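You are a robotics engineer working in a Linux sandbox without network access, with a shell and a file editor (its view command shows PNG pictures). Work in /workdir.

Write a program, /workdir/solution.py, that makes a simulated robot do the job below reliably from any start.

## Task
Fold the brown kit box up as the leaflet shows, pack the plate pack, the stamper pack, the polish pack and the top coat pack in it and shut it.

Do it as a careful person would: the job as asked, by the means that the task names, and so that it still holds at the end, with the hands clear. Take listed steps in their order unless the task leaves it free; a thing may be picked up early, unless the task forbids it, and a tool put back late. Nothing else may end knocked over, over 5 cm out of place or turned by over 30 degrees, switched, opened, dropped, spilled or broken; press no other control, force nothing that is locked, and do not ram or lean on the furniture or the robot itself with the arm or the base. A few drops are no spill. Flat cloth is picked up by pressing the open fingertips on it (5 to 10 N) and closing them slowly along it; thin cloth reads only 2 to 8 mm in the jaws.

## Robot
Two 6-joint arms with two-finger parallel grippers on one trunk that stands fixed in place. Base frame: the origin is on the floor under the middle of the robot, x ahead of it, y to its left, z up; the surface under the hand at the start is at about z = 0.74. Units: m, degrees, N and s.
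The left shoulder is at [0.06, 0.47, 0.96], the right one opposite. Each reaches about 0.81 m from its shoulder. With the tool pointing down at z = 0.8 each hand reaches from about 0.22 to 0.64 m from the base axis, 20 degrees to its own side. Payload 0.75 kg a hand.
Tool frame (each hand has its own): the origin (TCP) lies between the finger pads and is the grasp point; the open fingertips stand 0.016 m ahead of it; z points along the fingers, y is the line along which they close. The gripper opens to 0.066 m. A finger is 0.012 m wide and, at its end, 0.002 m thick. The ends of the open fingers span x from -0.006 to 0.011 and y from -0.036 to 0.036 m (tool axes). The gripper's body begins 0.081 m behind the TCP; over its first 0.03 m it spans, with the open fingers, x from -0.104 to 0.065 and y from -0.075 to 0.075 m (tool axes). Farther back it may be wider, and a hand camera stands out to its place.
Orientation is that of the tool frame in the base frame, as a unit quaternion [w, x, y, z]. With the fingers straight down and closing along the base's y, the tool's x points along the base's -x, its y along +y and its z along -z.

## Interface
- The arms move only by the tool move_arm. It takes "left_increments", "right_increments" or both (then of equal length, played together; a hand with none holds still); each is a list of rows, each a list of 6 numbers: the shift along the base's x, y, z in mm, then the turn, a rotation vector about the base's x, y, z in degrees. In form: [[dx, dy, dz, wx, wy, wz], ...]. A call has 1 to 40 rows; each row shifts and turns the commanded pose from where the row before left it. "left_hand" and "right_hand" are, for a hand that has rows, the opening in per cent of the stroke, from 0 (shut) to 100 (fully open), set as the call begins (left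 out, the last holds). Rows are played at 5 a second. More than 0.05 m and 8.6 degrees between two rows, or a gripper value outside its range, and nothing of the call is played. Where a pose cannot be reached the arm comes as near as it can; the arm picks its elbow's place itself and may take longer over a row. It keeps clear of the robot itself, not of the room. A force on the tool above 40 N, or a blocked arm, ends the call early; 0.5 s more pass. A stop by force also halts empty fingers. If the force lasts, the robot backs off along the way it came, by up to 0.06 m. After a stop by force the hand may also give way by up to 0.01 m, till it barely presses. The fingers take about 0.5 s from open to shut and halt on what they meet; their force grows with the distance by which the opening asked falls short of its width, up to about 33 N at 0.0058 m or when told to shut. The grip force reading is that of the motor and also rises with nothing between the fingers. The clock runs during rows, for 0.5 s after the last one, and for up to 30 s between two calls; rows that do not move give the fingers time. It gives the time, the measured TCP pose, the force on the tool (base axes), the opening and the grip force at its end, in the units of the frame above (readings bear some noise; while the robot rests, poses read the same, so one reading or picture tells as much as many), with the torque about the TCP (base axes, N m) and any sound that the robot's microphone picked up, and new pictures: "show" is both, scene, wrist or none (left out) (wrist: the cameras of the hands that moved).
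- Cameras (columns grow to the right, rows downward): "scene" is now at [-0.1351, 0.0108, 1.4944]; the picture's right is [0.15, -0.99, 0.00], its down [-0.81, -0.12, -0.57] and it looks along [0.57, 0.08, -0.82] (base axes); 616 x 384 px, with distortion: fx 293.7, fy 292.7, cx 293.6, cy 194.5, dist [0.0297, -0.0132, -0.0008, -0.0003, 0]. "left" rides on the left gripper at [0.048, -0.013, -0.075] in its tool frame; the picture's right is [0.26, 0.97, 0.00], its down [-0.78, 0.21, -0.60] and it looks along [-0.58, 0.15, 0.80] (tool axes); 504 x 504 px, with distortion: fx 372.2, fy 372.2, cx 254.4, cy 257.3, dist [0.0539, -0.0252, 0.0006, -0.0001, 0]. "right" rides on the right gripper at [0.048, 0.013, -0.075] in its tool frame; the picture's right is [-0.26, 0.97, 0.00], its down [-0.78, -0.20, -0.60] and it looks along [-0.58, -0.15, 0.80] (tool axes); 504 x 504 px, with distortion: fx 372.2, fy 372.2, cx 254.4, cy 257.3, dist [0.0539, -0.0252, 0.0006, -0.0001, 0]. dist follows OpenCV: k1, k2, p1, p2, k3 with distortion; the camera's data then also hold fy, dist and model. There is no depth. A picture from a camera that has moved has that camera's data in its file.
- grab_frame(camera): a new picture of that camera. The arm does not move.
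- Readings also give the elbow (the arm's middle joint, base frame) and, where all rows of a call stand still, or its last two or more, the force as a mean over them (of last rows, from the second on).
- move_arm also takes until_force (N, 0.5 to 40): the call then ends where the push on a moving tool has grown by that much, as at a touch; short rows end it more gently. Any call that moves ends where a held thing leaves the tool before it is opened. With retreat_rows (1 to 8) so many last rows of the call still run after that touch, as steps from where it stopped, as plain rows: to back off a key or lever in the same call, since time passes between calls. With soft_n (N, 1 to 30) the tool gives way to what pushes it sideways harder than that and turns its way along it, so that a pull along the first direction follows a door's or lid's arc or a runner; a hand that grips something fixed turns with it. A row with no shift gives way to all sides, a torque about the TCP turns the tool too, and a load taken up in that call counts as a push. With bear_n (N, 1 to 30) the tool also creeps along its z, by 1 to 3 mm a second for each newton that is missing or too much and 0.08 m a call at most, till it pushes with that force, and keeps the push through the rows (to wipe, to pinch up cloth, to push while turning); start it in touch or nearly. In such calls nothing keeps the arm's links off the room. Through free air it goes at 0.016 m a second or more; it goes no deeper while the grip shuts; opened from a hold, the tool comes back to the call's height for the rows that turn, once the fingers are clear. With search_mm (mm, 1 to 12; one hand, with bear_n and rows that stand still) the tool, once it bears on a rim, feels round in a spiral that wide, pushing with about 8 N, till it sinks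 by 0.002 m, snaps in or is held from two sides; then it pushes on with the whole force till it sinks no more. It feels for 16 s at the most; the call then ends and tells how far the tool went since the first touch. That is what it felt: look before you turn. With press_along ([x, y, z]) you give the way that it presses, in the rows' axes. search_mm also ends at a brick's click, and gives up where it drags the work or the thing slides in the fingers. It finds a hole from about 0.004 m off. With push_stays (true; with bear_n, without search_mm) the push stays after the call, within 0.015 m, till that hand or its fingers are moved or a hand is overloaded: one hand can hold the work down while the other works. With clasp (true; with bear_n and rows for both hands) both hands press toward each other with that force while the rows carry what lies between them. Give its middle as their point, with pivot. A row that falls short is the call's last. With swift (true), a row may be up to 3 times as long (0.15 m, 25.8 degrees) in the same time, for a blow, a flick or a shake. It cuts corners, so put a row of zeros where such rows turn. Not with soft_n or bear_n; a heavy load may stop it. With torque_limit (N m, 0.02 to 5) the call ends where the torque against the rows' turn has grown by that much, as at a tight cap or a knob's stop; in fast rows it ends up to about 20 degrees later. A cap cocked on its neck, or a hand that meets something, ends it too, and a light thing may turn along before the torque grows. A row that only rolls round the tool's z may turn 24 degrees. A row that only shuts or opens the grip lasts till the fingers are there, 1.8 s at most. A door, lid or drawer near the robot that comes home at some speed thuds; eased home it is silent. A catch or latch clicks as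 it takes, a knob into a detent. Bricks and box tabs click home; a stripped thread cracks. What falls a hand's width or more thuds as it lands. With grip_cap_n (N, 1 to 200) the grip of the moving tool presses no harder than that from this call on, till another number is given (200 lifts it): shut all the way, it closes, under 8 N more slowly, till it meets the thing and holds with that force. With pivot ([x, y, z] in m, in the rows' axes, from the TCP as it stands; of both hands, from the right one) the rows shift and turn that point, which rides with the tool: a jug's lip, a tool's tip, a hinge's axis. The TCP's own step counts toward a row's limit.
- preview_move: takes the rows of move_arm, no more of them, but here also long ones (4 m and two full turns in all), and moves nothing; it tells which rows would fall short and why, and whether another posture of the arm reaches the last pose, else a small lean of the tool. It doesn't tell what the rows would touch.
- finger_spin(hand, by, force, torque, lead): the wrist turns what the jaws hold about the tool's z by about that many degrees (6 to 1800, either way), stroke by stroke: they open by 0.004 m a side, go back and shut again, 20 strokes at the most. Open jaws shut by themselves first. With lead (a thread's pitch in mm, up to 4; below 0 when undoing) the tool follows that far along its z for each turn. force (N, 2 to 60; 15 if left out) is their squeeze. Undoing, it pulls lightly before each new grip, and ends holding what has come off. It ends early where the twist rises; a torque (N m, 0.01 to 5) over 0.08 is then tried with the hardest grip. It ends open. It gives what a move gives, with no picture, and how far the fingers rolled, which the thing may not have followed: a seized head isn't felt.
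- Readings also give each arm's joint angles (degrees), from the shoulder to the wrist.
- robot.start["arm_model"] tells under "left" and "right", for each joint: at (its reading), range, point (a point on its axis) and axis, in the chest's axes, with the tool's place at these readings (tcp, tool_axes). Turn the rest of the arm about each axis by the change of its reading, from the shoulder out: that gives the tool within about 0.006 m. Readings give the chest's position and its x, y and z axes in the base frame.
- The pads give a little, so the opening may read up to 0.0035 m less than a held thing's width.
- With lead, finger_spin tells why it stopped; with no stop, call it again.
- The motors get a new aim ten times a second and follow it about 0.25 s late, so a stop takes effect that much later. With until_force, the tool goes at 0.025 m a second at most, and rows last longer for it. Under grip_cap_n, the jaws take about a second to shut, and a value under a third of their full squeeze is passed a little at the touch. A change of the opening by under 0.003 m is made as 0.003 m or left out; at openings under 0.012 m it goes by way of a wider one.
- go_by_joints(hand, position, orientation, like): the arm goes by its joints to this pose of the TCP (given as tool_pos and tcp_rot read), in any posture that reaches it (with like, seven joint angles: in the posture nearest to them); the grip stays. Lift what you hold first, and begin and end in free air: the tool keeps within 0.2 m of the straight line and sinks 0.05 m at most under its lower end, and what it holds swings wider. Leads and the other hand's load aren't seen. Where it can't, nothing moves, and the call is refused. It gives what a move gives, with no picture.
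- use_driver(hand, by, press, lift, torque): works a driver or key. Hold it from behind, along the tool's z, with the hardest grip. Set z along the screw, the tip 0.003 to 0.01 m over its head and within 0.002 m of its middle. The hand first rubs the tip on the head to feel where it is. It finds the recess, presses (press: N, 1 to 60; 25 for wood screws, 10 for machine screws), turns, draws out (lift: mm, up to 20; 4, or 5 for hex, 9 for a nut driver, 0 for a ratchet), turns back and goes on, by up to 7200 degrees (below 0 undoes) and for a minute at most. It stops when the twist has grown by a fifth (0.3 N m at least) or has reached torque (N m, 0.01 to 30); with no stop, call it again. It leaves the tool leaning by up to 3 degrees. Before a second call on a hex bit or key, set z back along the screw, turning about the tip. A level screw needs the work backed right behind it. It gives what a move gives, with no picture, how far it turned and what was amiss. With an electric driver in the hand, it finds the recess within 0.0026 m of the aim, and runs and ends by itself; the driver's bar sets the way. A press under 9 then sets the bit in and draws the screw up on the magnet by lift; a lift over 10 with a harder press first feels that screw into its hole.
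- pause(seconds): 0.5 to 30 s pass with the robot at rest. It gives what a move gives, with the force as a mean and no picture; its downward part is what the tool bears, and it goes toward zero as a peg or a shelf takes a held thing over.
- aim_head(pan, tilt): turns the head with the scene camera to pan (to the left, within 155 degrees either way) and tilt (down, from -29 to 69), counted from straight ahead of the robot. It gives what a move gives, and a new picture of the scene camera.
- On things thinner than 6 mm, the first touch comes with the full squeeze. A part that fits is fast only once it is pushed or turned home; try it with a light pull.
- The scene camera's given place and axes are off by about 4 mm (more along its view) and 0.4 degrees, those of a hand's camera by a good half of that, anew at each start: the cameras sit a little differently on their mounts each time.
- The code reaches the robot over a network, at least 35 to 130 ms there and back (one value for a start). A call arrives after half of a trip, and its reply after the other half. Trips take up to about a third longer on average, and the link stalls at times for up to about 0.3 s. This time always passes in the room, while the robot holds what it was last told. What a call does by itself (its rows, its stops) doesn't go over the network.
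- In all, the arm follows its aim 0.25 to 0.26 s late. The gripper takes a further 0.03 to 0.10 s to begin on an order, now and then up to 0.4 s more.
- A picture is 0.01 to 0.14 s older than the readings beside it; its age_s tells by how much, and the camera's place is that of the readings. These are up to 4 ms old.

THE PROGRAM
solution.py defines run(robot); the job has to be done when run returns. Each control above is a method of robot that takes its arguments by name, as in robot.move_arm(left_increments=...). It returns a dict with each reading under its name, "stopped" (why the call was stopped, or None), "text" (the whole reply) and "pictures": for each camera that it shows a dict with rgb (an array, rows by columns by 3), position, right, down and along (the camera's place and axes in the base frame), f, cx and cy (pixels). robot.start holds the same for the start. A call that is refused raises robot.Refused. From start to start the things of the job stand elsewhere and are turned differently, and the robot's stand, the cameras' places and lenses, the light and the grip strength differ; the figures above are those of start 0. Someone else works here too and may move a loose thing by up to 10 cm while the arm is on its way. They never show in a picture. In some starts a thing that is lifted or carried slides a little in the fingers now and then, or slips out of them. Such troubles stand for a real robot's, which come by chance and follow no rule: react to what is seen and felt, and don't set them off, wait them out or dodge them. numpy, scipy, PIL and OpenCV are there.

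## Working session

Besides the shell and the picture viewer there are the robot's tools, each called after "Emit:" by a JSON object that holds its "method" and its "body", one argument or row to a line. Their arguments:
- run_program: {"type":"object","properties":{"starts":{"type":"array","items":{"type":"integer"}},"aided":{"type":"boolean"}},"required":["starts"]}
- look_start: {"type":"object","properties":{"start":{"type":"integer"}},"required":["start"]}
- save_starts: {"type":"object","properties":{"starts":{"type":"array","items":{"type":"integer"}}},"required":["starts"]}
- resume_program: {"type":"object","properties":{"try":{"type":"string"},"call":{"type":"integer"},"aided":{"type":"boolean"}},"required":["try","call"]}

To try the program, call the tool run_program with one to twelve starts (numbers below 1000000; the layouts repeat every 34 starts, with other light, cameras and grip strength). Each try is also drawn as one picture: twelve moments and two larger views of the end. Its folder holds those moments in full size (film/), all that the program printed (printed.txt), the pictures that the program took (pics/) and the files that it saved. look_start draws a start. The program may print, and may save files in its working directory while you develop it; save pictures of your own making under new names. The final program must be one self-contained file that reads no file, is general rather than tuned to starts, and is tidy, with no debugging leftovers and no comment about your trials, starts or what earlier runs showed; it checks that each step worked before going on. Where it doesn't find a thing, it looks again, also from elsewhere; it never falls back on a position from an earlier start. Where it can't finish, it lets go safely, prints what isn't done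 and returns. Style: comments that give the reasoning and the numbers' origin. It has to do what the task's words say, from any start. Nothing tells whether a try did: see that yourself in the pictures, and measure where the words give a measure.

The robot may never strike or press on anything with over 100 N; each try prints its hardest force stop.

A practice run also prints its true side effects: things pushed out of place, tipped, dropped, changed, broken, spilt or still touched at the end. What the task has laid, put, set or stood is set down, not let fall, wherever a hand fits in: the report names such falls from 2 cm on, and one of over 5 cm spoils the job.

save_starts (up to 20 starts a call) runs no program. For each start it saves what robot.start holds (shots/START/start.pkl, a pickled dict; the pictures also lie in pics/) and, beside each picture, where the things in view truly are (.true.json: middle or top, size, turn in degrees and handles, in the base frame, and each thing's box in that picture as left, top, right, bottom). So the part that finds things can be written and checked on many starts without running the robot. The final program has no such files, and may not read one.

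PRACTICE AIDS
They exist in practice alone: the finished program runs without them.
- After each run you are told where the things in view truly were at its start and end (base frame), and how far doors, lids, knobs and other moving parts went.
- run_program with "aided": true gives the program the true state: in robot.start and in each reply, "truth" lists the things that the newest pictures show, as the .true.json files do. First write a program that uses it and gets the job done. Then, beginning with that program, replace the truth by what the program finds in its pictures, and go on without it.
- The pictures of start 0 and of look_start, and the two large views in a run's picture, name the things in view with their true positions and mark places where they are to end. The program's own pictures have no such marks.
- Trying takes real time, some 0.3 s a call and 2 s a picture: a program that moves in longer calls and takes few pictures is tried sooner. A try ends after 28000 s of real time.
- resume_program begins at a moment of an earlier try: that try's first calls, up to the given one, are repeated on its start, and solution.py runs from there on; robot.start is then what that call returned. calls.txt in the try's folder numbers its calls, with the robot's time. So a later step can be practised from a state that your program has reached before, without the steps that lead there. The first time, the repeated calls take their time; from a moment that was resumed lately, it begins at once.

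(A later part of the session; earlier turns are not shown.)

```bash
cd /workdir && cat src/5hand.py
```

```text
# ---------------------------------------------------------------- handling the blank
DOWN = frame(-Z, -U)
SLIDE = 12      # N on the blank while it is slid, enough to keep both fingers down
HOLD = 23       # N on the blank, which the table then holds with a fifth of that
FRICTION = 7    # N that the joints' friction takes of a downward push, and adds to its reading
MOST_FORCE = 28  # N in the reading; the robot stops at 40


def leaning(toward, lean, aside=np.zeros(3), slant=0):
    """Fingers down, their tips leading by `lean` degrees one way and `slant` another."""
    along = toward * np.sin(rad(lean)) - Z * np.cos(rad(lean))
    return along * np.cos(rad(slant)) + aside * np.sin(rad(slant))


def reaching(hand, *places):
    """Axes that lean outward just enough to reach these places, the camera toward the arm."""
    away = [(place - shoulder(hand.side)) * [1, 1, 0] for place in places]
    heading = unit(sum(map(unit, away)))
    lean = np.arcsin(np.clip((max(map(norm, away)) - 0.5) / 0.216, 0, 0.7))
    return frame(leaning(heading, deg(lean)), -heading)


def tipped(hand, place, axes):
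    """A pose, tipped about the jaws' line as little as keeps the arm from stretching and the wrist from straightening."""
    for angle in sorted(range(-46, 47, 2), key=abs):
        q = hand.joints_for(place, axes @ turn(V * rad(angle)))
        if q is not None and q[2] > LOWEST[2] + rad(8) and q[4] > LOWEST[4] + rad(6) and abs(q[3]) < np.pi / 2:
            if angle: print('    tipped', hand.name, angle)  #D
            return place, axes @ turn(V * rad(angle))
    return place, axes


def within_reach(hand, place, axes):
    """A pose in free air, drawn toward the shoulder if the arm is too short for it."""
    inward = unit((shoulder(hand.side) - place) * [1, 1, 0])
    poses = [(place + inward * shift, axes) for shift in np.arange(0, 0.08, 0.004)]
    return next((pose for pose in poses if hand.joints_for(*pose) is not None), poses[0])


class Work:
    """Looking at the box and the basic ways of touching it."""

    def __init__(self, robot):
        self.rig = Rig(robot)
        self.box = None
        self.shapes = [{}]  # the sets of crease angles between which a picture has to decide
        self.edge = 0.0     # x of the table's near edge
        self.white = {}     # the table's colour in each camera
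        self.pins = {}      # the point of the box that a hand presses on

    def find_blank(self):
        """Find the flat box. F is the hand by its front wall, L the one by its lid."""
        self.park(*self.rig.hands.values())
        for pan in (0, 20, -20, None):
            picture = self.rig.picture('scene')
            view = View(picture)
            self.white['scene'] = table_colour(view, table_grid(0.01)[25:45, 20:130])
            score, _, x, y, yaw = search(view, self.white['scene'], Box(0.4, 0, 0, 1), rad(np.arange(0, 360, 4)))
            if score > 0.55:
                break
            if pan is None:
                raise Stuck('the flat box is not in sight')
            self.rig.take(self.rig.robot.aim_head(pan=pan, tilt=55))
        self.box = Box(x, y, (yaw + np.pi / 2) % np.pi - np.pi / 2, 1 if np.cos(yaw) > 0 else -1)
        self.survey = Survey(self.rig, self.box)
        self.survey.see('scene', picture, reach=6)
        names = ('left', 'right') if self.box.mirror < 0 else ('right', 'left')
        self.F, self.L = (self.rig.hands[name] for name in names)
        self.calibrate()
        self.find_table_edge()

    def park(self, *hands):
        """Wait high and to the side, where the head sees the whole table."""
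        self.lift(*hands)
        self.rig.swing({hand: (np.array([0.27, 0.52 * hand.side, 0.99]), DOWN) for hand in hands},
                       opening={hand: STROKE for hand in hands})

    def calibrate(self):
        """Views of the blank from three sides tell each arm's offsets, and its camera's colour cast."""
        for hand in (self.F, self.L):
            whites = []
            for x, y, z, heading, lean in ((0.33, 0.22, 0.92, 25, 10), (0.4, 0.2, 0.88, 85, 0),
                                           (0.47, 0.14, 0.87, 140, 10)):
                axes = turn(Z * -hand.side * rad(heading)) @ turn(V * rad(lean)) @ DOWN
                self.rig.swing({hand: (np.array([x, y * hand.side, z]), axes)}, rest=2)
                self.expect_box()
                picture = self.rig.picture(hand.name)
                self.survey.see(hand.name, picture, reach=60)
                whites.append(table_colour(View(picture)))
            # The coldest of them has the least card in it.
            self.white[hand.name] = min(whites, key=lambda white: white[0] / white[2])
            self.park(hand)

    def find_table_edge(self):
        view = self.survey.view('scene', self.rig.picture('scene'))[0]
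        grid = table_grid(0.004)[:, 75:300]
        table = sample(cardness(view, self.white['scene']), view.project(grid)) < -0.5
        # The edge runs along y; things on it only hide the table, so most columns tell it.
        runs = cv2.erode(table.astype(np.uint8), np.ones((5, 1)), anchor=(0, 0))
        self.edge = np.percentile(grid[runs.argmax(axis=0), 0, 0][runs.any(axis=0)], 30)

    def look(self, hand=None, creases=None, reach=14, skip=()):
        camera = hand.name if hand else 'scene'
        return self.survey.see(camera, self.rig.picture(camera), creases, reach if hand else min(reach, 6), skip)

    def look_from_end(self, hand, skip=()):
        """From above the hand's own end of the base, where both corners stand out against the table."""
        out = V if hand is self.L else -V
        self.use(hand)
        self.approach(hand, self.box.pose(out * 190 + 135 * Z, -Z, out), STROKE)
        self.survey.loosen(3, 1.5)
        self.look(hand, reach=20, skip=skip)

    def measure(self, name, angles, hand=None):
        """A crease's angle: the one of those given whose outline best matches the picture, refined."""
        camera = hand.name if hand else 'scene'
        picture = self.rig.picture(camera)
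        view = self.survey.view(camera, picture)[0]
        moving = carried_by(name)
        pixels = np.mgrid[2:view.level.shape[1]:2 + 3 * bool(hand), 2:view.level.shape[0]:2 + 3 * bool(hand)]
        pixels = pixels.reshape(2, -1).T.astype(float)
        rays, seen = view.rays(pixels), sample(cardness(view, self.white[camera]), pixels)
        to_crease = self.box.world(self.box.on(name, np.r_[PANELS[name][1], 0])) - view.place
        over_table = view.place[0] + rays[:, 0] * (view.place[2] - TABLE) / np.maximum(-rays[:, 2], 1e-6) > self.edge
        keep = (seen != 0) & over_table & (norm(np.cross(rays, to_crease), axis=1) < 0.3 * norm(rays, axis=1))
        rays, seen = rays[keep], seen[keep]
        keep = np.isinf(meets(self.box, view.place, rays, [other for other in PANELS if other not in moving]))
        scores = []
        for self.box.angle[name] in angles:
            scores.append(seen[keep] @ np.isfinite(meets(self.box, view.place, rays[keep], moving)))
        self.box.angle[name] = float(angles[int(np.argmax(scores))])
        self.survey.see(camera, picture, {name: 4.0}, 14 if hand else 6)
        note(self, 'measured ' + name)  #D
        return self.box.angle[name]

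    def tip(self, hand):
        return self.box.local(hand.pose()[0])

    def use(self, hand, gap=0.0, toward=None, axes=None):
        """Give paths for the middle of the fingertips, or for the finger on one side."""
        hand.spot = FINGERTIP
        if toward is not None:
            hand.spot = FINGERTIP + V * np.sign(axes[:, 1] @ self.box.axes @ toward) * (gap / 2 + 0.001)

    def approach(self, hand, pose, gap, height=130):
        here, axes = hand.pose(hand.goal)
        z = TABLE + height / 1000
        if here[2] < z - 0.005:
            self.rig.move({hand: [within_reach(hand, np.r_[here[:2], z], axes)]}, speed=0.15, rest=0)
        self.rig.swing({hand: within_reach(hand, np.r_[pose[0][:2], max(z, pose[0][2])], pose[1])}, opening={hand: gap})
        self.rig.settle(hand, pose, speed=0.15)

    def feel_down(self, hand, pose, depths):
        """Step down by so many mm from a pose till the tool meets something; whether it did."""
        for depth in depths:
            before = hand.pose()[0][2]
            self.rig.move({hand: [(pose[0] - depth / 1000 * Z, pose[1])]}, speed=0.03, free=False)
            now = hand.pose()[0][2]
            # A stretched arm trails by some mm in free air too, but it keeps moving.
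            if now - hand.pose(hand.goal)[0][2] > 0.0025 and (before - now < 0.001 or hand.force[2] > FRICTION + 5):
                return True
        return False

    def land(self, hand, pose, height):
        """Lower the fingertip on something so many mm thick, which also tells the arm's height."""
        corner = 5 * abs(pose[1][2, 0])
        if not self.feel_down(hand, (np.r_[pose[0][:2], TABLE + (height + corner) / 1000], pose[1]), np.arange(3, 16, 2.5)):
            raise Stuck('the %s hand found nothing to rest on' % hand.name)
        if abs(off := self.tip(hand)[2] - height - corner) > 4: print('    landed', hand.name, round(off, 1))  #D
        self.survey.touched(hand, height)
        return self.tip(hand)[2]

    def bear(self, hand, force):
        """Press down with a force. The motors overcome the joints' friction, which then keeps the force on as they ease off."""
        place, axes = hand.pose(hand.goal)
        level = hand.joints_for(np.r_[place[:2], max(place[2], hand.pose()[0][2] - 0.002)], axes)
        hand.goal = hand.goal if level is None else level
        self.ease(hand)
        for _ in range(4):
            more = min(12, force + FRICTION - hand.force[2], MOST_FORCE + 4 - norm(hand.force))
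            if more > 2:
                self.ease(hand, more)
        self.ease(hand, min(0, force - hand.force[2]))
        self.level(hand)
        if abs(hand.force[2] - force) > 5 or norm(hand.force) > 30: print('    bear', self.rig.calls, hand.name, force, round(hand.push[2]), hand.force)  #D

    def ease(self, hand, more=0.0):
        """Stand still, pressing so many N more, with the motors in the middle of their friction, where the readings are truest."""
        hand.heading = np.zeros(6)
        self.rig.play({hand: [hand.goal] * 2}, free=False, rest=0, push={hand: hand.push - more * Z})

    def level(self, hand):
        """Roll the hand till both fingers bear, for the box would spin under one.

        The torque tells which one bears more. The load changes over within half a degree, so the step is halved at each turn.
        """
        step = 0.0
        seq = []  #D
        for _ in range(6):
            place, axes = hand.pose(hand.goal)
            line = unit(np.cross(axes[:, 1], Z))
            torque = hand.torque @ line
            seq.append(round(torque, 2))  #D
            if abs(torque) < 0.1 + 0.008 * hand.force[2]:
                break
            step = -step / 2 if step * torque < 0 else step or np.copysign(rad(0.7), torque)
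            self.rig.move({hand: [(place, turn(line * step) @ axes)]}, free=False, push={hand: hand.push})
            self.ease(hand)
        builtins.print(self.rig.calls, hand.name, round(hand.push[2]), round(hand.force[2]), *seq, file=open('level.txt', 'a'))  #D

    def press(self, hand, point, axes):
        """Set both open fingers on the card, so that it cannot turn under them."""
        place = self.box.world(point)
        self.lift(hand, height=30)
        self.use(hand)
        axes = tipped(hand, place, axes)[1]
        self.approach(hand, within_reach(hand, np.r_[place[:2], TABLE + 0.075], axes), STROKE)
        self.expect_box()
        self.rig.settle(hand, (place + 0.015 * Z, axes), speed=0.15)
        self.expect_box()
        self.land(hand, (place, axes), max(CARD, point[2]))
        self.pins[hand.name] = point

    def pinch(self, hand):
        """Shut the fingers; whether they hold card. It reads 0.6 to 2 mm, and empty fingers 0.3 at most."""
        self.rig.play({hand: [hand.goal]}, free=False, opening={hand: 0}, rest=8, grip_cap_n=15)
        if hand.gap < 0.0008: print('    gap', round(hand.gap * 1000, 1))  #D
        return hand.gap > 0.00045

    def release(self, hand, gap=STROKE):
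        self.rig.play({hand: [hand.goal]}, free=False, opening={hand: gap}, rest=3, grip_cap_n=200)

    def brace(self, hand, force):
        self.rig.play({hand: [hand.goal]}, free=False, rest=0, push={hand: self.box.axes @ force + Z * hand.push[2]})

    def lift(self, *hands, height=130):
        poses = {hand: hand.pose(hand.goal) for hand in hands if hand.pose(hand.goal)[0][2] < TABLE + height / 1000 - 0.005}
        for hand in hands:
            self.pins.pop(hand.name, None)
        if poses:
            self.rig.move({hand: [within_reach(hand, place + 0.012 * Z, axes)] for hand, (place, axes) in poses.items()},
                          speed=0.04, free=False, rest=0)
            self.rig.move({hand: [within_reach(hand, np.r_[place[:2], TABLE + height / 1000], axes)]
                           for hand, (place, axes) in poses.items()}, speed=0.15)

    def let_go(self):
        """After a mishap: open the fingers, go straight up and out of the way."""
        for hand in self.rig.hands.values():
            for step in (lambda: self.rig.play({hand: [hand.goal]}, free=False, opening={hand: max(hand.gap, 0.03)},
                                               rest=3, grip_cap_n=200),
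                         lambda: self.lift(hand), lambda: self.park(hand)):
                try:
                    step()
                except Stuck:
                    continue

    def slide(self, hands, x, y, yaw=0.0):
        """Slide the box under the fingers that press on it; whether it has got there."""
        box, goal = self.box, np.array([x, y, yaw])
        force = SLIDE if len(hands) == 1 else 0.7 * SLIDE
        for tried in range(3):
            start, paths, push = np.array([box.x, box.y, box.yaw]), {}, {}
            if norm((goal - start) * [1, 1, 0.2]) < 0.013 or (tried and len(hands) == 1 and abs(yaw - box.yaw) > rad(9)):
                break
            for hand in hands:
                self.bear(hand, force)
                place, axes = hand.pose(hand.goal)
                paths[hand] = [tipped(hand, Box(*way, box.mirror).world(box.local(place)), turn(Z * (way[2] - box.yaw)) @ axes)
                               for way in np.linspace(start, goal, 7)[1:]]
                # The table holds back with a good quarter of the force.
                push[hand] = force * (0.28 * unit(paths[hand][-1][0] - place + 1e-6) - Z)
            self.rig.move(paths, speed=0.06, spin=20, free=False, push=push, rest=2)
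            self.rig.play({hand: [hand.goal] for hand in hands}, free=False, rest=0, push={hand: -force * Z for hand in hands})
            box.x, box.y, box.yaw = goal
            self.find_box()
        return norm([x - box.x, y - box.y]) < 0.025 and abs(yaw - box.yaw) < rad(6)

    def square(self, x, y):
        """Slide the box to a place and square to the robot with both hands, far apart on it."""
        box = self.box
        # Each takes the flat blank the nearer to its end, the farther that lies from it.
        aside = 1000 * (box.y - y) * self.F.side
        for hand, v in ((self.F, -20 if box.angle['far side'] else np.clip(aside - 60, -180, -120)),
                        (self.L, 220 if box.angle['far side'] else np.clip(aside + 200, 220, 350))):
            point = (0, v, 0)
            self.press(hand, point, reaching(hand, box.world(point), Box(x, y, 0, box.mirror).world(point)))
        arrived = self.slide((self.F, self.L), x, y)
        self.park(self.F, self.L)
        if not arrived:
            raise Stuck('the box does not slide into place')

    def search_box(self, picture, turns, bonus):
        view = self.survey.view('scene', picture)[0]
        return search(view, self.white['scene'], self.box, self.box.yaw + rad(np.arange(-turns, turns + 1, 3)), self.edge, bonus)

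    def expect_box(self):
        score, _, x, y, yaw = self.search_box(self.rig.picture('scene'), 39, 0.06)
        if norm([x - self.box.x, y - self.box.y, 0.15 * (yaw - self.box.yaw)]) > 0.02:
            note(self, 'moved? %.2f %.3f %.3f %.0f' % (score, x, y, deg(yaw)))  #D
            raise Stuck('the box has been moved')

    def find_box(self, turns=30):
        """Search the whole table for the box, in each of the shapes that it may have."""
        picture, matches = self.rig.picture('scene'), []
        for shape in self.shapes:
            self.box.angle.update(shape)
            matches.append(self.search_box(picture, turns, 0.0))
        best = np.argmax([match[1] for match in matches])
        score, _, *place = matches[best]
        if score < 0.4:
            raise Stuck('the box is not in sight')
        self.box.angle.update(self.shapes[best])
        self.box.x, self.box.y, self.box.yaw = place
        if len(matches) > 1: note(self, 'shapes %s' % (np.array(matches)[:, 1] / 100).round())  #D
        self.survey.loosen(6, 3)
        self.survey.see('scene', picture, reach=6)
        if score < .5: note(self, 'found %.2f' % score)  #D

    def hold(self, hand, point, lean=None, camera_side=None, to=None, force=HOLD):
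        """Pin the box at a point, after sliding it square to a place: x, and y toward the front hand."""
        def pin():
            if self.pins.get(hand.name) != point:
                self.press(hand, point, self.tilted(hand, lean, camera_side) if lean else reaching(hand, self.box.world(point)))

        if to is not None:
            to = to[0], to[1] * self.F.side
            # A box that stands far askew, or turns under one hand, takes both.
            if abs(self.box.yaw) < rad(15):
                pin()
            if abs(self.box.yaw) >= rad(15) or not self.slide((hand,), *to):
                note(self, 'squaring')  #D
                self.park(self.F, self.L)
                self.square(*to)
        pin()
        self.bear(hand, force)

    def tilted(self, hand, lean, camera_side):
        """Axes for holding: the tips lead toward the other hand, and the jaws open along u."""
        return self.box.pose(Z, leaning(V if hand is self.F else -V, lean), camera_side)[1]

    def edge_poses(self, edge, inward, aside, slant, camera_side):
        """Poses by depth past an edge, height and lean, with the jaws opening across the edge."""
        def at(depth, z, lean):
            along = leaning(inward, lean, aside, slant)
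            x = np.cross(inward * np.cos(rad(lean)) + Z * np.sin(rad(lean)), along)
            return self.box.pose(np.r_[edge, 0] + inward * depth + Z * z, along, x * np.sign(x @ camera_side))
        return at

    def pry(self, hand, at, inward, force, width, top):
        """Lift a flat panel's edge to the height `top` with the pad of the finger that stands outside it.

        Friction alone lifts it the first 2 mm, and the crease keeps about half of that.
        On a second pass the slanted pad gets under the edge and carries it up.
        """
        rig, way = self.rig, self.box.axes @ inward

        def depth():
            return (hand.pose()[0] - at(0, 0, 8)[0]) @ way * 1000

        def raise_edge(edge, lean, height, unstuck=-np.inf):
            """Gives the heights ordered last and as the tip left the table, its depth then, and whether the edge still stops it."""
            rig.settle(hand, at(edge - 5, 6, lean), within=0.004, speed=0.03)
            floor = self.land(hand, at(edge - 5, 0, lean), 0)
            z = leaving = floor - 2.4
            met = now = depth()
            for _ in range(20):
                rig.move({hand: [at(edge, z, lean)]}, speed=0.015, free=False, rest=0, push={hand: way * force})
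                note_pry(self, hand, at, inward)  #D
                # As the table lets go of the tip, the push slides it in. It is raised only once it has stopped.
                sliding, now = depth() > now + 0.8, depth()
                hand.give_way(waist=sliding)
                risen = self.tip(hand)[2] - floor
                leaving, met = z if risen < 0.6 else leaving, now if risen < 1.2 else met
                stopped = now < min(met + 3, 8)
                if not stopped or (risen > height and not sliding):
                    break
                if not sliding:
                    # The joints' friction holds the tip down for some mm more; meanwhile the blank creeps.
                    z = max(z + (0.8 if risen > 0.3 else 1.2), unstuck - 1 if now > edge - 1 else z)
            note_pry(self, hand, at, inward, True)  #D
            return z, leaving, met, stopped

        edge = -0.5
        for _ in range(3):
            z, leaving, met, stopped = raise_edge(edge, 6, 1.9)
            if stopped:
                # Sinking while it lets go, the pad would wipe the edge flat again.
                rig.move({hand: [at(edge, z + 1.5, 6)]}, speed=0.003, free=False, push={hand: -0.5 * way})
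                edge = met
                z = raise_edge(edge, 11, 0.3, leaving)[0]
                break
            edge = max(met, -2) if met < 7 else edge - 4
        # Friction creeps, so this lift is made in one go.
        ups = np.linspace(0, top, round(top / 6.3) + 1)[1:]
        ins = width - np.sqrt(width ** 2 - ups ** 2)
        rig.move({hand: [at(edge + step, z + up, np.interp(up, [6, 19, 38], [17, 20, 23])) for step, up in zip(ins, ups)]},
                 speed=0.03, free=False, push={hand: hand.push})
        note_pry(self, hand, at, inward, 2)  #D

    def prying(self, hand, holder, name, at, out, width):
        """Lift a panel's edge to about 45 degrees, a little differently each time, till the caller is content."""
        for force in (2.3, 2.3, 2.8, 1.9, 2.5, 3.2):
            self.use(hand, STROKE, out, at(0, 0, 8)[1])
            self.approach(hand, at(-8, 50, 8), STROKE, height=100)
            self.survey.loosen(3, 1.5)
            self.look(hand, reach=20)
            self.brace(holder, 2 * out)
            self.level(holder)
            if self.box.angle[name] < 15:
                self.pry(hand, at, -out, force, width, 0.72 * width)
            else:
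                self.rig.move({hand: [at(-8, 5, 20), at(8, 5, 25), at(0.38 * width, 0.55 * width, 25)]}, speed=0.05, free=False)
                self.box.angle[name] = 0.0
            yield
        raise Stuck('the %s would not come up' % name)
```

```bash
cd /workdir && for s in 136 139 151 155 156; do echo "=== $s"; sed -n '/SAVE centre_tray/,$p' runs/078_start$s/out.txt | cut -c1-170 | grep -v "^ *[0-9]* *fit" | head -48; done
```

```text
=== 136
1040 1398s SAVE centre_tray lid=0/-2 | 364 -8 0 / 353 -6 -1
1063 DROP plate d93 [  21. -130.    8.] yaw 6 t0  | 362 -11 -0 / 356 0 1
    gap plate 65.9
    gap plate 65.9
1070 packed plate [  21. -130.    8.] yaw 6 t0 [  14.7 -131.4]  | 365 -5 1 / 356 0 1
1088 blocked front=90/90 | 365 -5 1 / 357 2 1
1094 packed plate [  20. -135.    8.] yaw 6 t0 [  13.2 -135.8] front=90? | 367 -0 2 / 357 5 1
1140 packed plate [ -6. -37.  10.] yaw 2 t0 [ -4.  -37.7]  | 367 1 2 / 357 6 1
1166 DROP stamper d115 [-46. -67.  49.] yaw -89 t41 
    gap stamper 65.9
    gap stamper 65.9
1173 packed stamper [-46. -67.  49.] yaw -89 t41 [-27.6 -69.8] 
1215 packed stamper [-45.  36.  14.] yaw -89 t0 [-45.3  37.9] 
1240 DROP polish d44 [-18.  87.  15.] yaw 113 t90 fbe=90/92
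    gap polish 65.9
    gap polish 65.9
1261 packed polish [-18.  87.  15.] yaw 113 t90 [-16.8  89.1]  | 368 1 2 / 357 6 1
1305 packed polish [46. 48. 15.] yaw 92 t90 [50.4 48.9] nbe=90/88? | 368 1 2 / 357 6 2
1331 DROP top coat d0 [-2. 42. 14.] yaw 91 t0 
    gap top coat 65.9
    gap top coat 65.9
1338 packed top coat [-2. 42. 14.] yaw 91 t0 [ 0.5 43.4] 
1383 packed top coat [-1. 45. 14.] yaw 92 t0 [ 0.8 46.9]  | 368 2 2 / 357 6 2
1398 1820s SAVE pack_all  | 369 2 2 / 357 6 2
1399 shapes [40. 37. 31. 10. 14. 20.] lid=2/-1 | 368 6 2 / 357 6 2
1433 measured lid front=90/90 lid=-0/-1? | 369 3 2 / 357 6 2
1442 creased lid=-0/42 flap=70/65 | 369 3 2 / 356 5 2
1450 measured lid lid=13/16 flap=70/69 | 368 2 2 / 356 5 2
1453 measured back back=69/70 lid=38/35
1457 corner [ -0.3 102.4  25.5] back=69/91 lid=38/63 fbe=90/95 nbe=90/95
1465 at -46 113 [-0.   1.7] front=90 lid=38/67 fbe=90/97 nbe=90/97
1468 at -42 100 [2.  1.5] back=69/87 lid=38/76 flap=70/117? fbe=90/93 nbe=90/93 | 368 2 2 / 355 2 2
1470 at -45 79 [ 2.2 -0.5] lid=38/83 fbe=90 nbe=90
1472 at -48 66 [2.1 0.5] lid=38/87 | 368 2 2 / 355 1 2
1475 at -45 53 [-2.8 -1.8] lid=38/93
1482 shapes [-8. -9. -9. 15. 18. 25.] back=89/88? lid=90/93? | 364 2 2 / 355 1 2
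1484 1961s SAVE shut  | 366 1 2 / 355 1 2
=== 139
1101 1417s SAVE centre_tray lid=0/-2 | 362 8 1 / 353 8 1
1126 DROP plate d91 [   0. -135.   10.] yaw 170 t0 lid=0 | 360 11 1 / 353 8 1
    gap plate 66.0
    gap plate 66.0
1133 packed plate [   0. -135.   10.] yaw 170 t0 [ -0.9 139.7]  | 361 11 1 / 353 8 1
1177 packed plate [ -1. -34.  10.] yaw -179 t0 [-0.2 37.5]  | 361 8 1 / 353 6 1
1204 DROP stamper d47 [-36. -10.  32.] yaw 86 t0  | 362 9 1 / 353 6 1
    gap stamper 66.0
    gap stamper 66.0
1211 packed stamper [-36. -10.  32.] yaw 86 t0 [-25.2  13.2] 
1253 packed stamper [-45.  35.  14.] yaw 91 t0 [-44.6 -33.3] lid=0/-2
1278 DROP polish d124 [ 29. 161.  12.] yaw 105 t0 
    gap polish 66.0
    gap polish 66.0
1285 packed polish [ 29. 161.  12.] yaw 105 t0 [  30.7 -157.7] 
1329 packed polish [45. 40. 14.] yaw 90 t0 [ 48.4 -36.4]  | 363 9 1 / 353 6 1
1357 DROP top coat d13 [-1. 51. 14.] yaw -88 t0 
    gap top coat 66.0
    gap top coat 66.0
1364 packed top coat [-1. 51. 14.] yaw -88 t0 [  1.9 -48.1] 
1411 packed top coat [-1. 50. 14.] yaw -89 t0 [  0.6 -47.1] 
1460 packed top coat [-2. 47. 14.] yaw -89 t0 [ -0.8 -44.7] 
STUCK the polish pack is not in sight
1492 stuck  | 364 10 1 / 353 6 1
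1564 packed top coat [-1. 43. 14.] yaw -89 t0 [  1.  -40.8]  | 365 10 1 / 353 6 1
STUCK the polish pack is not in sight
1596 stuck 
1632 1992s SAVE pack_all  | 367 10 1 / 353 6 1
1633 shapes [41. 38. 32. 12. 15. 21.] lid=2/-2 | 364 6 1 / 353 6 1
1671 measured lid front=90/90 lid=0/-2? | 368 8 1 / 354 4 0
1678 creased lid=0/41
1686 measured lid lid=15/14
1689 measured back back=70/71 lid=38/34
1693 corner [  4.3 104.8  29. ] back=70/91 lid=38/58 fbe=90/108 nbe=90/108
1701 at -46 113 [ 0.8 -0.1] front=90 lid=38/66 flap=70/64 fbe=90/96 nbe=90/96 | 368 8 1 / 354 6 0
1704 at -42 100 [ 2.1 -0.3] back=70/86 lid=38/77 flap=70/113? fbe=90 nbe=90
1706 at -45 79 [ 1.5 -2.9] lid=38/84 | 368 8 1 / 354 5 0
1708 at -48 66 [3.6 1.6] lid=38/87
1711 at -45 53 [-1.1 -4.6] back=70/88 lid=38/94
1718 shapes [ -8. -11. -10.  14.  17.  24.] back=89/88? lid=90/94? | 368 6 1 / 354 5 0
1720 2136s SAVE shut 
=== 151
1209 1524s SAVE centre_tray back=0/2? lid=0/-2 | 361 1 -1 / 352 2 -1
1234 DROP plate d9 [  5. -45.  10.] yaw 1 t0  | 360 4 -1 / 352 2 -1
    gap plate 65.9
    gap plate 65.9
1241 packed plate [  5. -45.  10.] yaw 1 t0 [ 6.5 49.4] 
1287 packed plate [ -2. -37.  10.] yaw 0 t0 [ 1.  41.4]  | 360 4 -1 / 352 1 -1
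1311 DROP stamper d41 [-45.  12.  24.] yaw -89 t22 
    gap stamper 65.9
    gap stamper 65.9
1318 packed stamper [-45.  12.  24.] yaw -89 t22 [-38.7  -8.3] 
1362 packed stamper [-47.  36.  14.] yaw -91 t0 [-45.8 -33.8] 
1388 DROP polish d47 [35. 23. 23.] yaw 89 t165 
    gap polish 65.9
    gap polish 65.9
1395 packed polish [35. 23. 23.] yaw 89 t165 [ 43.  -20.6]  | 361 4 -1 / 352 1 -1
STUCK the polish pack is not in sight
1459 stuck 
STUCK the polish pack is not in sight
1497 stuck 
STUCK the polish pack is not in sight
1535 stuck  | 362 4 -1 / 352 1 -1
STUCK the polish pack is not in sight
1573 stuck 
Stopped, since the polish pack is not in sight. Not done: packing, shutting the box.
=== 155
1061 1363s SAVE centre_tray back=0/2? lid=0/-2 | 368 9 -0 / 363 6 0
1087 DROP plate d103 [  -6. -139.   10.] yaw -153 t0 back=0 lid=0 fbe=90/98? | 366 11 0 / 363 6 0
    gap plate 66.0
    gap plate 66.0
1094 packed plate [  -6. -139.   10.] yaw -153 t0 [ -4.8 143.5]  | 366 12 -0 / 363 6 0
1136 packed plate [  1. -37.  10.] yaw -179 t0 [ 2.8 42.2] fbe=90/93? | 368 14 -0 / 365 8 0
1162 DROP stamper d10 [-44.  28.  14.] yaw -91 t0  | 368 14 -0 / 365 9 0
    gap stamper 66.0
    gap stamper 66.0
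1169 packed stamper [-44.  28.  14.] yaw -91 t0 [-42.6 -24.8]  | 369 14 -0 / 365 9 0
1216 packed stamper [-45.  35.  14.] yaw -90 t0 [-43.8 -32.5]  | 369 15 -0 / 365 9 0
1244 DROP polish d129 [ 61. 170.  12.] yaw 88 t0 
    gap polish 66.0
    gap polish 66.0
1251 packed polish [ 61. 170.  12.] yaw 88 t0 [  58.4 -166.7]  | 370 15 -0 / 365 9 0
1259 blocked 
1265 packed polish [ 61. 170.  12.] yaw 88 t0 [  58.5 -166.7] 
1305 packed polish [45. 41. 14.] yaw 90 t0 [ 49.1 -38.8] 
1331 DROP top coat d23 [-7. 50. 14.] yaw 90 t0 
    gap top coat 66.0
    gap top coat 66.0
1338 packed top coat [-7. 50. 14.] yaw 90 t0 [ -4.1 -46.7]  | 370 14 -0 / 365 9 0
1361 blocked 
1367 packed top coat [-7. 50. 14.] yaw 90 t0 [ -4.9 -46.8]  | 370 15 -0 / 365 9 0
1415 packed top coat [ 0. 48. 14.] yaw 90 t0 [  1.4 -45.3]  | 370 14 -0 / 365 9 0
1429 packed top coat [ 0. 48. 14.] yaw 90 t0 [  1.3 -45.1]  | 371 14 -0 / 365 9 0
1470 packed top coat [-2. 41. 14.] yaw 84 t0 [  0.1 -38.2] 
1488 1847s SAVE pack_all 
1489 shapes [41. 38. 31. 11. 15. 21.] lid=2/-1 | 368 14 -0 / 365 9 0
1521 measured lid front=90/90 lid=0/-2? | 372 14 -0 / 365 9 0
    gap 0.7
1528 creased lid=0/45 flap=70/64
1536 measured lid lid=16/17 flap=70/67 | 372 14 -0 / 365 9 -1
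1539 measured back back=68/69 lid=38/36
1543 corner [  5.4 103.4  28.8] back=68/91 lid=38/57 fbe=90/109 nbe=90/109 | 372 14 -0 / 367 11 0
1551 at -46 113 [-0.7 -0.5] front=90 lid=38/67 flap=70/64 fbe=90/94 nbe=90/94 | 372 14 -0 / 368 14 0
1554 at -42 100 [1.3 0.8] back=68/86 lid=38/76 flap=70/111? fbe=90 nbe=90 | 372 14 -0 / 367 12 0
1556 at -45 79 [ 1.3 -1.4] lid=38/84
1558 at -48 66 [2.6 2.3] lid=38/87 | 372 14 -0 / 368 12 0
1561 at -45 53 [-2.6 -2.9] lid=38/94
1568 shapes [ -8. -10.  -9.  15.  18.  25.] back=89/88? lid=90/94?
1570 1982s SAVE shut  | 374 13 -0 / 368 12 0
=== 156
1140 1527s SAVE centre_tray back=0/2? lid=0/-2 | 363 -12 -0 / 349 -12 0
1163 DROP plate d54 [ -4. -77.  28.] yaw -180 t90  | 360 -14 -0 / 349 -12 0
    gap plate 66.0
    gap plate 66.0
STUCK the plate pack is not in sight
1192 stuck  | 361 -14 -0 / 349 -12 0
STUCK the plate pack is not in sight
1224 stuck 
STUCK the plate pack is not in sight
1256 stuck 
STUCK the plate pack is not in sight
1288 stuck  | 362 -14 -0 / 349 -12 0
Stopped, since the plate pack is not in sight. Not done: packing, shutting the box.
```

```bash
cd /workdir && for s in 157 161 165 168; do echo "=== $s"; sed -n '/SAVE centre_tray/,$p' runs/078_start$s/out.txt | cut -c1-150 | grep -v "^ *[0-9]* *fit" | grep -v "gap " | sed -n '1,/SAVE pack_all/p' | head -30; done; ls runs/078_start136; cat runs/078_start136/printed.txt | head -20
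```

```text
=== 157
1117 1574s SAVE centre_tray lid=0/-2 | 363 7 -1 / 352 0 -1
1143 DROP plate d30 [ -1. -68.  10.] yaw -2 t0 fbe=90/73 nbe=90/79? | 360 10 -0 / 352 0 -1
1150 packed plate [ -1. -68.  10.] yaw -2 t0 [ 3.5 71.4] 
1194 packed plate [ -2. -35.  10.] yaw -2 t0 [ 0.2 39.4] fbe=90/75? | 361 8 -0 / 352 -3 -1
1220 DROP stamper d51 [-34.  10.  26.] yaw -94 t25 
1227 packed stamper [-34.  10.  26.] yaw -94 t25 [-27.8  -5.4] 
1270 packed stamper [-49.  34.  14.] yaw -90 t0 [-47.5 -32.1]  | 360 9 0 / 351 -1 0
1294 DROP polish d100 [ 40. 138.  12.] yaw 69 t0  | 360 10 0 / 351 -1 0
1301 packed polish [ 40. 138.  12.] yaw 69 t0 [  38.9 -137.1]  | 361 9 -0 / 351 -1 0
1345 packed polish [44. 40. 14.] yaw 90 t0 [ 47.8 -38.3]  | 361 10 -0 / 351 -1 0
1370 DROP top coat d108 [ 38. 137.  12.] yaw -112 t0 
1377 packed top coat [ 38. 137.  12.] yaw -112 t0 [  35.1 -135.2]  | 361 9 -0 / 351 -1 0
1421 packed top coat [-4. 41. 14.] yaw -90 t0 [ -3.6 -38.9]  | 361 9 0 / 351 -1 0
STUCK the polish pack is not in sight
1453 stuck  | 362 10 -0 / 351 -1 0
1486 2011s SAVE pack_all  | 363 9 0 / 351 -1 0
=== 161
1151 1592s SAVE centre_tray back=0/2? lid=0/-2 | 366 -6 1 / 358 -8 1
1177 DROP plate d49 [ -5. -39.  10.] yaw -176 t180  | 364 -8 1 / 359 -7 1
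1184 packed plate [ -5. -39.  10.] yaw -176 t180 [ -2.6 -40.3]  | 366 -7 1 / 359 -7 1
1239 packed plate [  1. -30.  10.] yaw -179 t180 [  2.6 -30.5]  | 366 -13 2 / 359 -13 2
1264 DROP stamper d3 [-43.  35.  14.] yaw -89 t0 
1271 packed stamper [-43.  35.  14.] yaw -89 t0 [-42.9  35.9] 
1316 packed stamper [-51.  45.  14.] yaw -89 t0 [-49.2  47. ]  | 366 -13 2 / 358 -14 2
1343 DROP polish d109 [ 63. 142.  27.] yaw -112 t24 lid=0 | 366 -13 2 / 358 -13 2
1350 packed polish [ 63. 142.  27.] yaw -112 t24 [ 77. 141.] 
STUCK the polish pack is not in sight
1419 stuck fbe=90/92?
STUCK the polish pack is not in sight
1457 stuck  | 367 -12 2 / 358 -13 2
1511 DROP top coat d69 [ -5. 112.  14.] yaw -86 t0  | 368 -12 2 / 358 -14 2
1518 packed top coat [ -5. 112.  14.] yaw -86 t0 [ -2.5 111.9] 
1562 packed top coat [-4. 47. 14.] yaw -88 t0 [-2.3 43.7] 
STUCK the polish pack is not in sight
1594 stuck 
1655 2190s SAVE pack_all  | 369 -11 2 / 358 -14 2
=== 165
1092 1493s SAVE centre_tray back=0/2? lid=0/-2 | 396 -8 -1 / 382 -8 -1
1117 DROP plate d48 [ -1. -33.  10.] yaw 179 t180  | 394 -9 -1 / 382 -9 -1
1124 packed plate [ -1. -33.  10.] yaw 179 t180 [  5.2 -34.7]  | 394 -10 -1 / 382 -9 -1
1178 packed plate [ -4. -33.  10.] yaw 178 t180 [  1.6 -34.4]  | 395 -11 -1 / 382 -10 -1
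1204 DROP stamper d19 [-40.  30.  14.] yaw -96 t0 
1211 packed stamper [-40.  30.  14.] yaw -96 t0 [-40.8  29.4] 
1256 packed stamper [-47.  43.  14.] yaw -91 t0 [-46.6  43.1]  | 395 -11 -2 / 382 -10 -1
1281 DROP polish d90 [ 39. 130.  14.] yaw -88 t0 lid=0 | 396 -11 -2 / 382 -10 -1
1302 packed polish [ 39. 130.  14.] yaw -88 t0 [ 38.4 134. ] 
STUCK the polish pack is not in sight
1365 stuck 
STUCK the polish pack is not in sight
1417 stuck  | 397 -11 -2 / 382 -10 -1
STUCK the polish pack is not in sight
1469 stuck 
STUCK the polish pack is not in sight
1521 stuck  | 398 -11 -2 / 382 -10 -1
Stopped, since the polish pack is not in sight. Not done: packing, shutting the box.
=== 168
1222 1580s SAVE centre_tray back=0/2? lid=0/-2 | 394 1 1 / 383 0 0
1245 DROP plate d112 [   1. -151.   10.] yaw 5 t0 back=0 lid=0 | 391 4 0 / 383 -1 0
1252 packed plate [   1. -151.   10.] yaw 5 t0 [  5.  155.4] 
1295 packed plate [ -6. -35.  10.] yaw 0 t0 [ 1.9 39. ]  | 391 2 0 / 383 -2 0
1318 DROP stamper d67 [-27. -22.  32.] yaw -81 t0 
1325 packed stamper [-27. -22.  32.] yaw -81 t0 [-12.   24.3] 
1366 packed stamper [-47.  35.  14.] yaw -89 t0 [-41.5 -33.3]  | 385 4 2 / 377 -1 2
    1385 stopped in row 3 (left hand): the held thing left the tool; the commanded pose is now the measured one
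    carry: the arm fell short (stopped in row 3 (left hand): the held thing left the tool;  1387
1394 packed polish [ 25. 531.  12.] yaw 178 t0 [  41.6 -526.7]  | 386 5 2 / 377 -1 2
1426 packed polish [38. 40. 14.] yaw 91 t0 [ 47.1 -35.9]  | 385 5 2 / 377 -1 2
1450 DROP top coat d29 [11. 58. 37.] yaw -105 t47  | 386 5 2 / 377 -1 2
1457 packed top coat [11. 58. 37.] yaw -105 t47 [ 34.1 -55.8]  | 385 5 2 / 377 -1 2
1496 packed top coat [-6. 45. 14.] yaw -88 t0 [  0.7 -42.2] 
STUCK the polish pack is not in sight
1528 stuck  | 386 5 2 / 377 -1 2
STUCK the polish pack is not in sight
1566 stuck  | 387 5 2 / 377 -1 2
1605 2005s SAVE pack_all 
back_ears.pkl
back_wall.pkl
calls.txt
centre_tray.pkl
clear_table.pkl
far_side.pkl
far_wing.pkl
film
film.png
find_blank.pkl
flap.pkl
front_ears.pkl
front_wall.pkl
joints.pkl
level.txt
near_side.pkl
near_wing.pkl
out.txt
pack_all.pkl
packs.txt
pics
printed.txt
pry.txt
shut.pkl
solution.py
straighten.pkl
trace.txt
```

```bash
cd /workdir && for s in 136 139 151 161 165; do echo "== $s"; tail -32 runs/078_start$s/packs.txt | cut -c1-150 | awk '{printf "%s\n",$0}' | grep -v "far 0.[0-2].* mis 0\.[0-9] \[.*lift -\?[0-5] " | tail -12; done
```

```text
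== 136
1176 stamper far 0.24 blur -3.0 mis 2.7 [303. -39.] | lift 22 [-40.  46.] blur 0.6 mis 1.8 [310. -57.] | [311. -61. 790.] t 41
1180 stamper far 0.23 blur 0.4 mis 2.6 [314. -55.] | lift 33 [42.  1.] blur 0.1 mis 0.3 [321. -62.] | [311. -61. 790.] t 41
1184 stamper far 0.19 blur 0.1 mis 3.2 [325. -52.] | lift 33 [42. -0.] blur 0.1 mis 0.2 [322. -63.] | [311. -61. 790.] t 41
1221 polish far 0.22 blur -1.4 mis 0.5 [340. 544.] | lift -6 [-1. -0.] blur -0.1 mis 0.3 [344. 544.] | [334. 547. 753.] t 0
1246 polish far 0.88 blur -2.0 mis 3.9 [351.  89.] | lift 0 [0. 0.] blur -2.0 mis 0.0 [351.  89.] | [339.  93. 756.] t 90
1248 polish far 0.27 blur -31.2 mis 13.2 [362.  61.] | lift -872 [17. 23.] blur -0.2 mis 1.4 [388. 490.] | [339.  93. 756.] t 90
1259 polish far 0.29 blur -1.5 mis 0.9 [348.  90.] | lift -13 [-22.  -0.] blur -0.2 mis 0.4 [348.  90.] | [339.  93. 756.] t 90
1266 polish far 0.22 blur -1.5 mis 0.7 [349.  89.] | lift -6 [ 6. -2.] blur -0.6 mis 0.6 [351.  87.] | [339.  93. 756.] t 90
1304 polish far 0.92 blur -1.5 mis 3.1 [416.  52.] | lift 0 [0. 0.] blur -1.5 mis 0.0 [416.  52.] | [403.  54. 756.] t 90
1306 plate far 0.89 blur -1.0 mis 2.9 [365. -36.] | lift 0 [0. 0.] blur -1.0 mis 0.0 [365. -36.] | [351. -31. 751.] t 0
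1347 top coat far 0.15 blur 9.4 mis 3.5 [371.  42.] | lift 12 [-49.  22.] blur 1.3 mis 2.1 [370.  50.] | [355.  48. 755.] t 0
1392 polish far 0.92 blur -1.5 mis 3.1 [418.  52.] | lift 0 [0. 0.] blur -1.5 mis 0.0 [418.  52.] | [403.  54. 756.] t 90
== 139
1469 polish far 0.91 blur -1.6 mis 3.5 [413.  48.] | lift 0 [0. 0.] blur -1.6 mis 0.0 [413.  48.] | [398.  46. 755.] t 0
1471 polish far 0.31 blur -5.3 mis 3.0 [412.  51.] | lift -58 [1. 4.] blur -0.1 mis 1.3 [425.  44.] | [398.  46. 755.] t 0
1507 polish far 0.91 blur -1.4 mis 3.7 [414.  47.] | lift 0 [0. 0.] blur -1.4 mis 0.0 [414.  47.] | [398.  46. 755.] t 0
1509 polish far 0.31 blur -2.7 mis 2.0 [413.  47.] | lift -24 [ 21. -22.] blur -0.2 mis 1.3 [420.  44.] | [398.  46. 755.] t 0
1517 top coat far 0.23 blur -2.1 mis 3.2 [360.  40.] | lift 23 [-29.   4.] blur 0.3 mis 1.8 [357.  53.] | [351.  53. 755.] t 0
1523 top coat far 0.21 blur -1.1 mis 0.8 [363.  53.] | lift -6 [9. 3.] blur 0.0 mis 0.2 [362.  52.] | [351.  53. 755.] t 0
1527 top coat far 0.16 blur 3.3 mis 2.3 [367.  48.] | lift -2 [ 29. -49.] blur 0.1 mis 1.4 [367.  48.] | [351.  53. 755.] t 0
1573 polish far 0.91 blur -1.6 mis 3.6 [414.  48.] | lift 0 [0. 0.] blur -1.6 mis 0.0 [414.  48.] | [398.  46. 755.] t 0
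1575 polish far 0.31 blur -4.6 mis 2.7 [414.  51.] | lift -48 [3. 1.] blur -0.2 mis 1.4 [424.  44.] | [398.  46. 755.] t 0
1611 polish far 0.91 blur -1.5 mis 3.4 [415.  48.] | lift 0 [0. 0.] blur -1.5 mis 0.0 [415.  48.] | [398.  46. 755.] t 0
1623 polish far 0.91 blur -1.5 mis 3.8 [415.  47.] | lift 0 [0. 0.] blur -1.5 mis 0.0 [415.  47.] | [398.  46. 755.] t 0
1625 polish far 0.31 blur -4.1 mis 2.4 [415.  49.] | lift -42 [ 20. -23.] blur 0.1 mis 1.3 [426.  43.] | [398.  46. 755.] t 0
== 151
1326 stamper far 0.16 blur 6.0 mis 1.6 [318.   6.] | lift 10 [22.  0.] blur 0.0 mis 0.2 [317.  11.] | [307.  13. 765.] t 22
1369 polish far 0.22 blur -1.2 mis 0.5 [338. 544.] | lift -7 [-3. -1.] blur -0.1 mis 0.2 [342. 545.] | [328. 542. 753.] t 0
1394 polish far 0.91 blur -1.2 mis 2.9 [404.  24.] | lift 0 [0. 0.] blur -1.2 mis 0.0 [404.  24.] | [387.  24. 764.] t 165
1402 polish far 0.16 blur 5.2 mis 1.5 [399.  20.] | lift 7 [17.  0.] blur -0.2 mis 0.2 [398.  23.] | [387.  24. 764.] t 165
1436 polish far 0.91 blur -1.6 mis 3.7 [410.  47.] | lift 0 [0. 0.] blur -1.6 mis 0.0 [410.  47.] | [397.  46. 755.] t 180
1438 polish far 0.31 blur -6.0 mis 3.4 [412.  51.] | lift -73 [0. 5.] blur -0.0 mis 1.2 [428.  43.] | [397.  46. 755.] t 180
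1474 polish far 0.91 blur -1.6 mis 3.6 [410.  46.] | lift 0 [0. 0.] blur -1.6 mis 0.0 [410.  46.] | [397.  46. 755.] t 180
1476 polish far 0.31 blur -6.1 mis 3.4 [412.  51.] | lift -73 [-0.  4.] blur -0.0 mis 1.2 [429.  42.] | [397.  46. 755.] t 180
1512 polish far 0.91 blur -1.6 mis 3.6 [411.  46.] | lift 0 [0. 0.] blur -1.6 mis 0.0 [411.  46.] | [397.  46. 755.] t 180
1514 polish far 0.31 blur -5.7 mis 3.2 [412.  50.] | lift -68 [-0.  4.] blur -0.0 mis 1.1 [428.  42.] | [397.  46. 755.] t 180
1550 polish far 0.91 blur -1.5 mis 3.6 [411.  47.] | lift 0 [0. 0.] blur -1.5 mis 0.0 [411.  47.] | [397.  46. 755.] t 180
1552 polish far 0.31 blur -5.8 mis 3.3 [413.  50.] | lift -68 [-0.  4.] blur -0.1 mis 1.2 [428.  42.] | [397.  46. 755.] t 180
== 161
1485 polish far 0.31 blur -3.5 mis 2.3 [414.  46.] | lift -31 [ 22. -21.] blur -0.2 mis 1.5 [422.  41.] | [400.  42. 755.] t 0
1492 top coat far 0.22 blur -1.3 mis 0.5 [350. 546.] | lift -7 [-1. -1.] blur 0.0 mis 0.2 [354. 547.] | [339. 541. 753.] t 0
1561 top coat far 0.88 blur -0.3 mis 3.0 [364.  32.] | lift 0 [0. 0.] blur -0.3 mis 0.0 [364.  32.] | [354.  33. 755.] t 0
1568 stamper far 0.85 blur -1.0 mis 3.0 [319.  33.] | lift 0 [0. 0.] blur -1.0 mis 0.0 [319.  33.] | [307.  31. 755.] t 0
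1571 polish far 0.91 blur -1.9 mis 4.2 [413.  43.] | lift 0 [0. 0.] blur -1.9 mis 0.0 [413.  43.] | [400.  42. 755.] t 0
1584 polish far 0.30 blur -5.1 mis 3.0 [414.  49.] | lift -55 [ 23. -24.] blur 0.1 mis 1.4 [427.  40.] | [400.  42. 755.] t 0
1606 stamper far 0.85 blur -1.0 mis 3.0 [319.  33.] | lift 0 [0. 0.] blur -1.0 mis 0.0 [319.  33.] | [307.  31. 755.] t 0
1609 polish far 0.91 blur -1.9 mis 4.2 [414.  43.] | lift 0 [0. 0.] blur -1.9 mis 0.0 [414.  43.] | [400.  42. 755.] t 0
1622 polish far 0.31 blur -3.5 mis 2.4 [415.  46.] | lift -31 [ 22. -21.] blur -0.2 mis 1.7 [424.  41.] | [400.  42. 755.] t 0
1632 stamper far 0.85 blur -0.9 mis 2.9 [319.  33.] | lift 0 [0. 0.] blur -0.9 mis 0.0 [319.  33.] | [307.  31. 755.] t 0
1635 polish far 0.91 blur -1.9 mis 4.2 [414.  44.] | lift 0 [0. 0.] blur -1.9 mis 0.0 [414.  44.] | [400.  42. 755.] t 0
1648 polish far 0.31 blur -3.4 mis 2.4 [416.  47.] | lift -32 [ 22. -20.] blur -0.2 mis 1.7 [423.  41.] | [400.  42. 755.] t 0
== 165
1446 polish far 0.93 blur -1.6 mis 4.2 [449.  33.] | lift 0 [0. 0.] blur -1.6 mis 0.0 [449.  33.] | [428.  33. 755.] t 0
1448 polish far 0.30 blur -28.8 mis 13.8 [454.   2.] | lift -1322 [-136.  -79.] blur -0.9 mis 0.9 [893. 401.] | [428.  33. 755.] t 0
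1459 polish far 0.31 blur -5.3 mis 2.8 [450.  37.] | lift -49 [ 20. -27.] blur -0.0 mis 1.1 [467.  28.] | [428.  33. 755.] t 0
1478 plate far 0.90 blur -0.9 mis 3.0 [399. -44.] | lift 0 [0. 0.] blur -0.9 mis 0.0 [399. -44.] | [378. -43. 751.] t 180
1479 plate far 0.90 blur -0.9 mis 3.1 [399. -44.] | lift 0 [0. 0.] blur -0.9 mis 0.0 [399. -44.] | [378. -43. 751.] t 180
1481 stamper far 0.88 blur -1.3 mis 3.5 [354.  32.] | lift 0 [0. 0.] blur -1.3 mis 0.0 [354.  32.] | [335.  33. 755.] t 0
1483 stamper far 0.27 blur -4.8 mis 2.9 [353.  31.] | lift -42 [-27.  15.] blur 0.1 mis 0.4 [351.  50.] | [335.  33. 755.] t 0
1494 stamper far 0.28 blur -0.8 mis 0.6 [353.  33.] | lift -7 [ 2. -2.] blur 0.1 mis 0.3 [353.  32.] | [335.  33. 755.] t 0
1496 plate far 0.90 blur -0.9 mis 3.1 [399. -44.] | lift 0 [0. 0.] blur -0.9 mis 0.0 [399. -44.] | [378. -43. 751.] t 180
1498 polish far 0.93 blur -1.6 mis 4.2 [450.  33.] | lift 0 [0. 0.] blur -1.6 mis 0.0 [450.  33.] | [428.  33. 755.] t 0
1500 polish far 0.30 blur -29.9 mis 14.5 [455.   1.] | lift -1845 [-42.  10.] blur -0.6 mis 0.7 [1058.  562.] | [428.  33. 755.] t 0
1511 polish far 0.31 blur -5.7 mis 2.9 [451.  38.] | lift -50 [ 20. -28.] blur -0.1 mis 1.1 [470.  27.] | [428.  33. 755.] t 0
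```

```bash
cd /workdir && cat t20.py | head -30; cat sh.py; cat lib.py; ls runs/078_start151/pics | tail -30; ls runs/078_start151/pics | wc -l
```

```text
from lib import *
def pic(f):
    j=json.load(open(f[:-4]+'.json')); j=j.get('camera',j) if 'position' not in j else j; j['rgb']=cv2.imread(f)[...,::-1]; return j
def wrist_white(view):
    colours=view.rgb[::4,::4].reshape(-1,3); level=colours.sum(axis=1)
    return np.median(colours[level>np.percentile(level,75)],axis=0)
if __name__=='__main__':
  seen=set()
  for d in sorted(glob.glob('runs/07[0-6]*')+glob.glob('runs/069*'))[::-1]:
    s=d.split('start')[1]
    if s in seen or not os.path.exists(d+'/pics/011_left.png') and not os.path.exists(d+'/pics/011_right.png'): continue
    seen.add(s)
    w=table_colour(View(pic(d+'/pics/002_scene.png'))); o=f'{s:3} {w.round()}'
    for cam in('left','right'):
        fs=[f for f in sorted(glob.glob(d+'/pics/0[012]?_'+cam+'.png'))][1:4]
        ws=np.array([wrist_white(View(pic(f))) for f in fs]); t=np.log(ws/w)
        o+=f' | {cam[0]} lev {(100*t.mean(1)).round()} warm {(100*(t[:,0]-t[:,2])).round()} gr {(100*(t[:,1]-(t[:,0]+t[:,2])/2)).round()}'
    print(o.replace('.',''))
# python3 sh.py run cam calls [x0 y0 x1 y1] : sheet of pictures; calls = a:b (call numbers) or a,b,c
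import sys,glob,cv2,numpy as np,os
d=glob.glob('runs/'+sys.argv[1]+'*')[0]; num=lambda f:int(os.path.basename(f).split('_')[0])
fs=sorted(glob.glob(d+'/pics/*_'+sys.argv[2]+'.png'),key=num); a=sys.argv[3]
sel=[f for f in fs if (num(f) in map(int,a.split(',')) if ':' not in a else int(a.split(':')[0])<=num(f)<=int(a.split(':')[1]))]
c=list(map(int,sys.argv[4:8])) or ([130,40,490,280] if sys.argv[2]=='scene' else [0,0,504,504]); ims=[]
for f in sel:
    im=cv2.imread(f)[c[1]:c[3],c[0]:c[2]]; im=cv2.resize(im,(400,int(400*im.shape[0]/im.shape[1])),interpolation=cv2.INTER_CUBIC); cv2.putText(im,str(num(f)),(3,14),0,.5,(0,255,255)); ims.append(im)
if len(ims)>9: ims=[cv2.resize(i,None,fx=.6,fy=.6,interpolation=cv2.INTER_AREA) for i in ims]
cols=min(5 if len(ims)>9 else 3,len(ims)); ims+=[ims[0]*0]*(-len(ims)%cols); cv2.imwrite('v/a.png',np.vstack([np.hstack(ims[i:i+cols]) for i in range(0,len(ims),cols)]))
import pickle,json,glob,time,sys,os
exec(''.join(open('/workdir/src/'+f).read() for f in ('1kin.py','2mot.py','3box.py','4see.py')))
np.set_printoptions(precision=1,suppress=True,linewidth=200)
def draw(view,box,scale=1):
    im=cv2.resize(np.clip(view.rgb[...,::-1],0,255).astype(np.uint8),None,fx=scale,fy=scale); pts,n=silhouette(box,view)
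    px=view.project(box.world(np.vstack([box.on(k,f) for k,f in pts.items()]))); d,ok=card_edges(view,px,n,3)
    for p,o in zip(px,ok): cv2.circle(im,tuple(((p+.5)*scale).astype(int)),1,(0,255,0) if o else (0,0,255),-1)
    return im
def sheet(ims,cols,f='v/a.png',size=None):
    if size: ims=[cv2.resize(i,size,interpolation=cv2.INTER_AREA) for i in ims]
    ims=ims+[ims[0]*0]*(-len(ims)%cols); cv2.imwrite('/workdir/'+f,np.vstack([np.hstack(ims[i:i+cols]) for i in range(0,len(ims),cols)]))
def rd(f):
    o=[]; f=open(f,'rb')
    while True:
        try: o.append(pickle.load(f))
        except EOFError: return o
823_scene.json
823_scene.png
826_scene.json
826_scene.png
850_right.json
850_right.png
880_scene.json
880_scene.png
898_right.json
898_right.png
903_scene.json
903_scene.png
904_left.json
904_left.png
905_right.json
905_right.png
914_scene.json
914_scene.png
918_scene.json
918_scene.png
920_scene.json
920_scene.png
936_scene.json
936_scene.png
959_scene.json
959_scene.png
963_scene.json
963_scene.png
987_right.json
987_right.png
600
```

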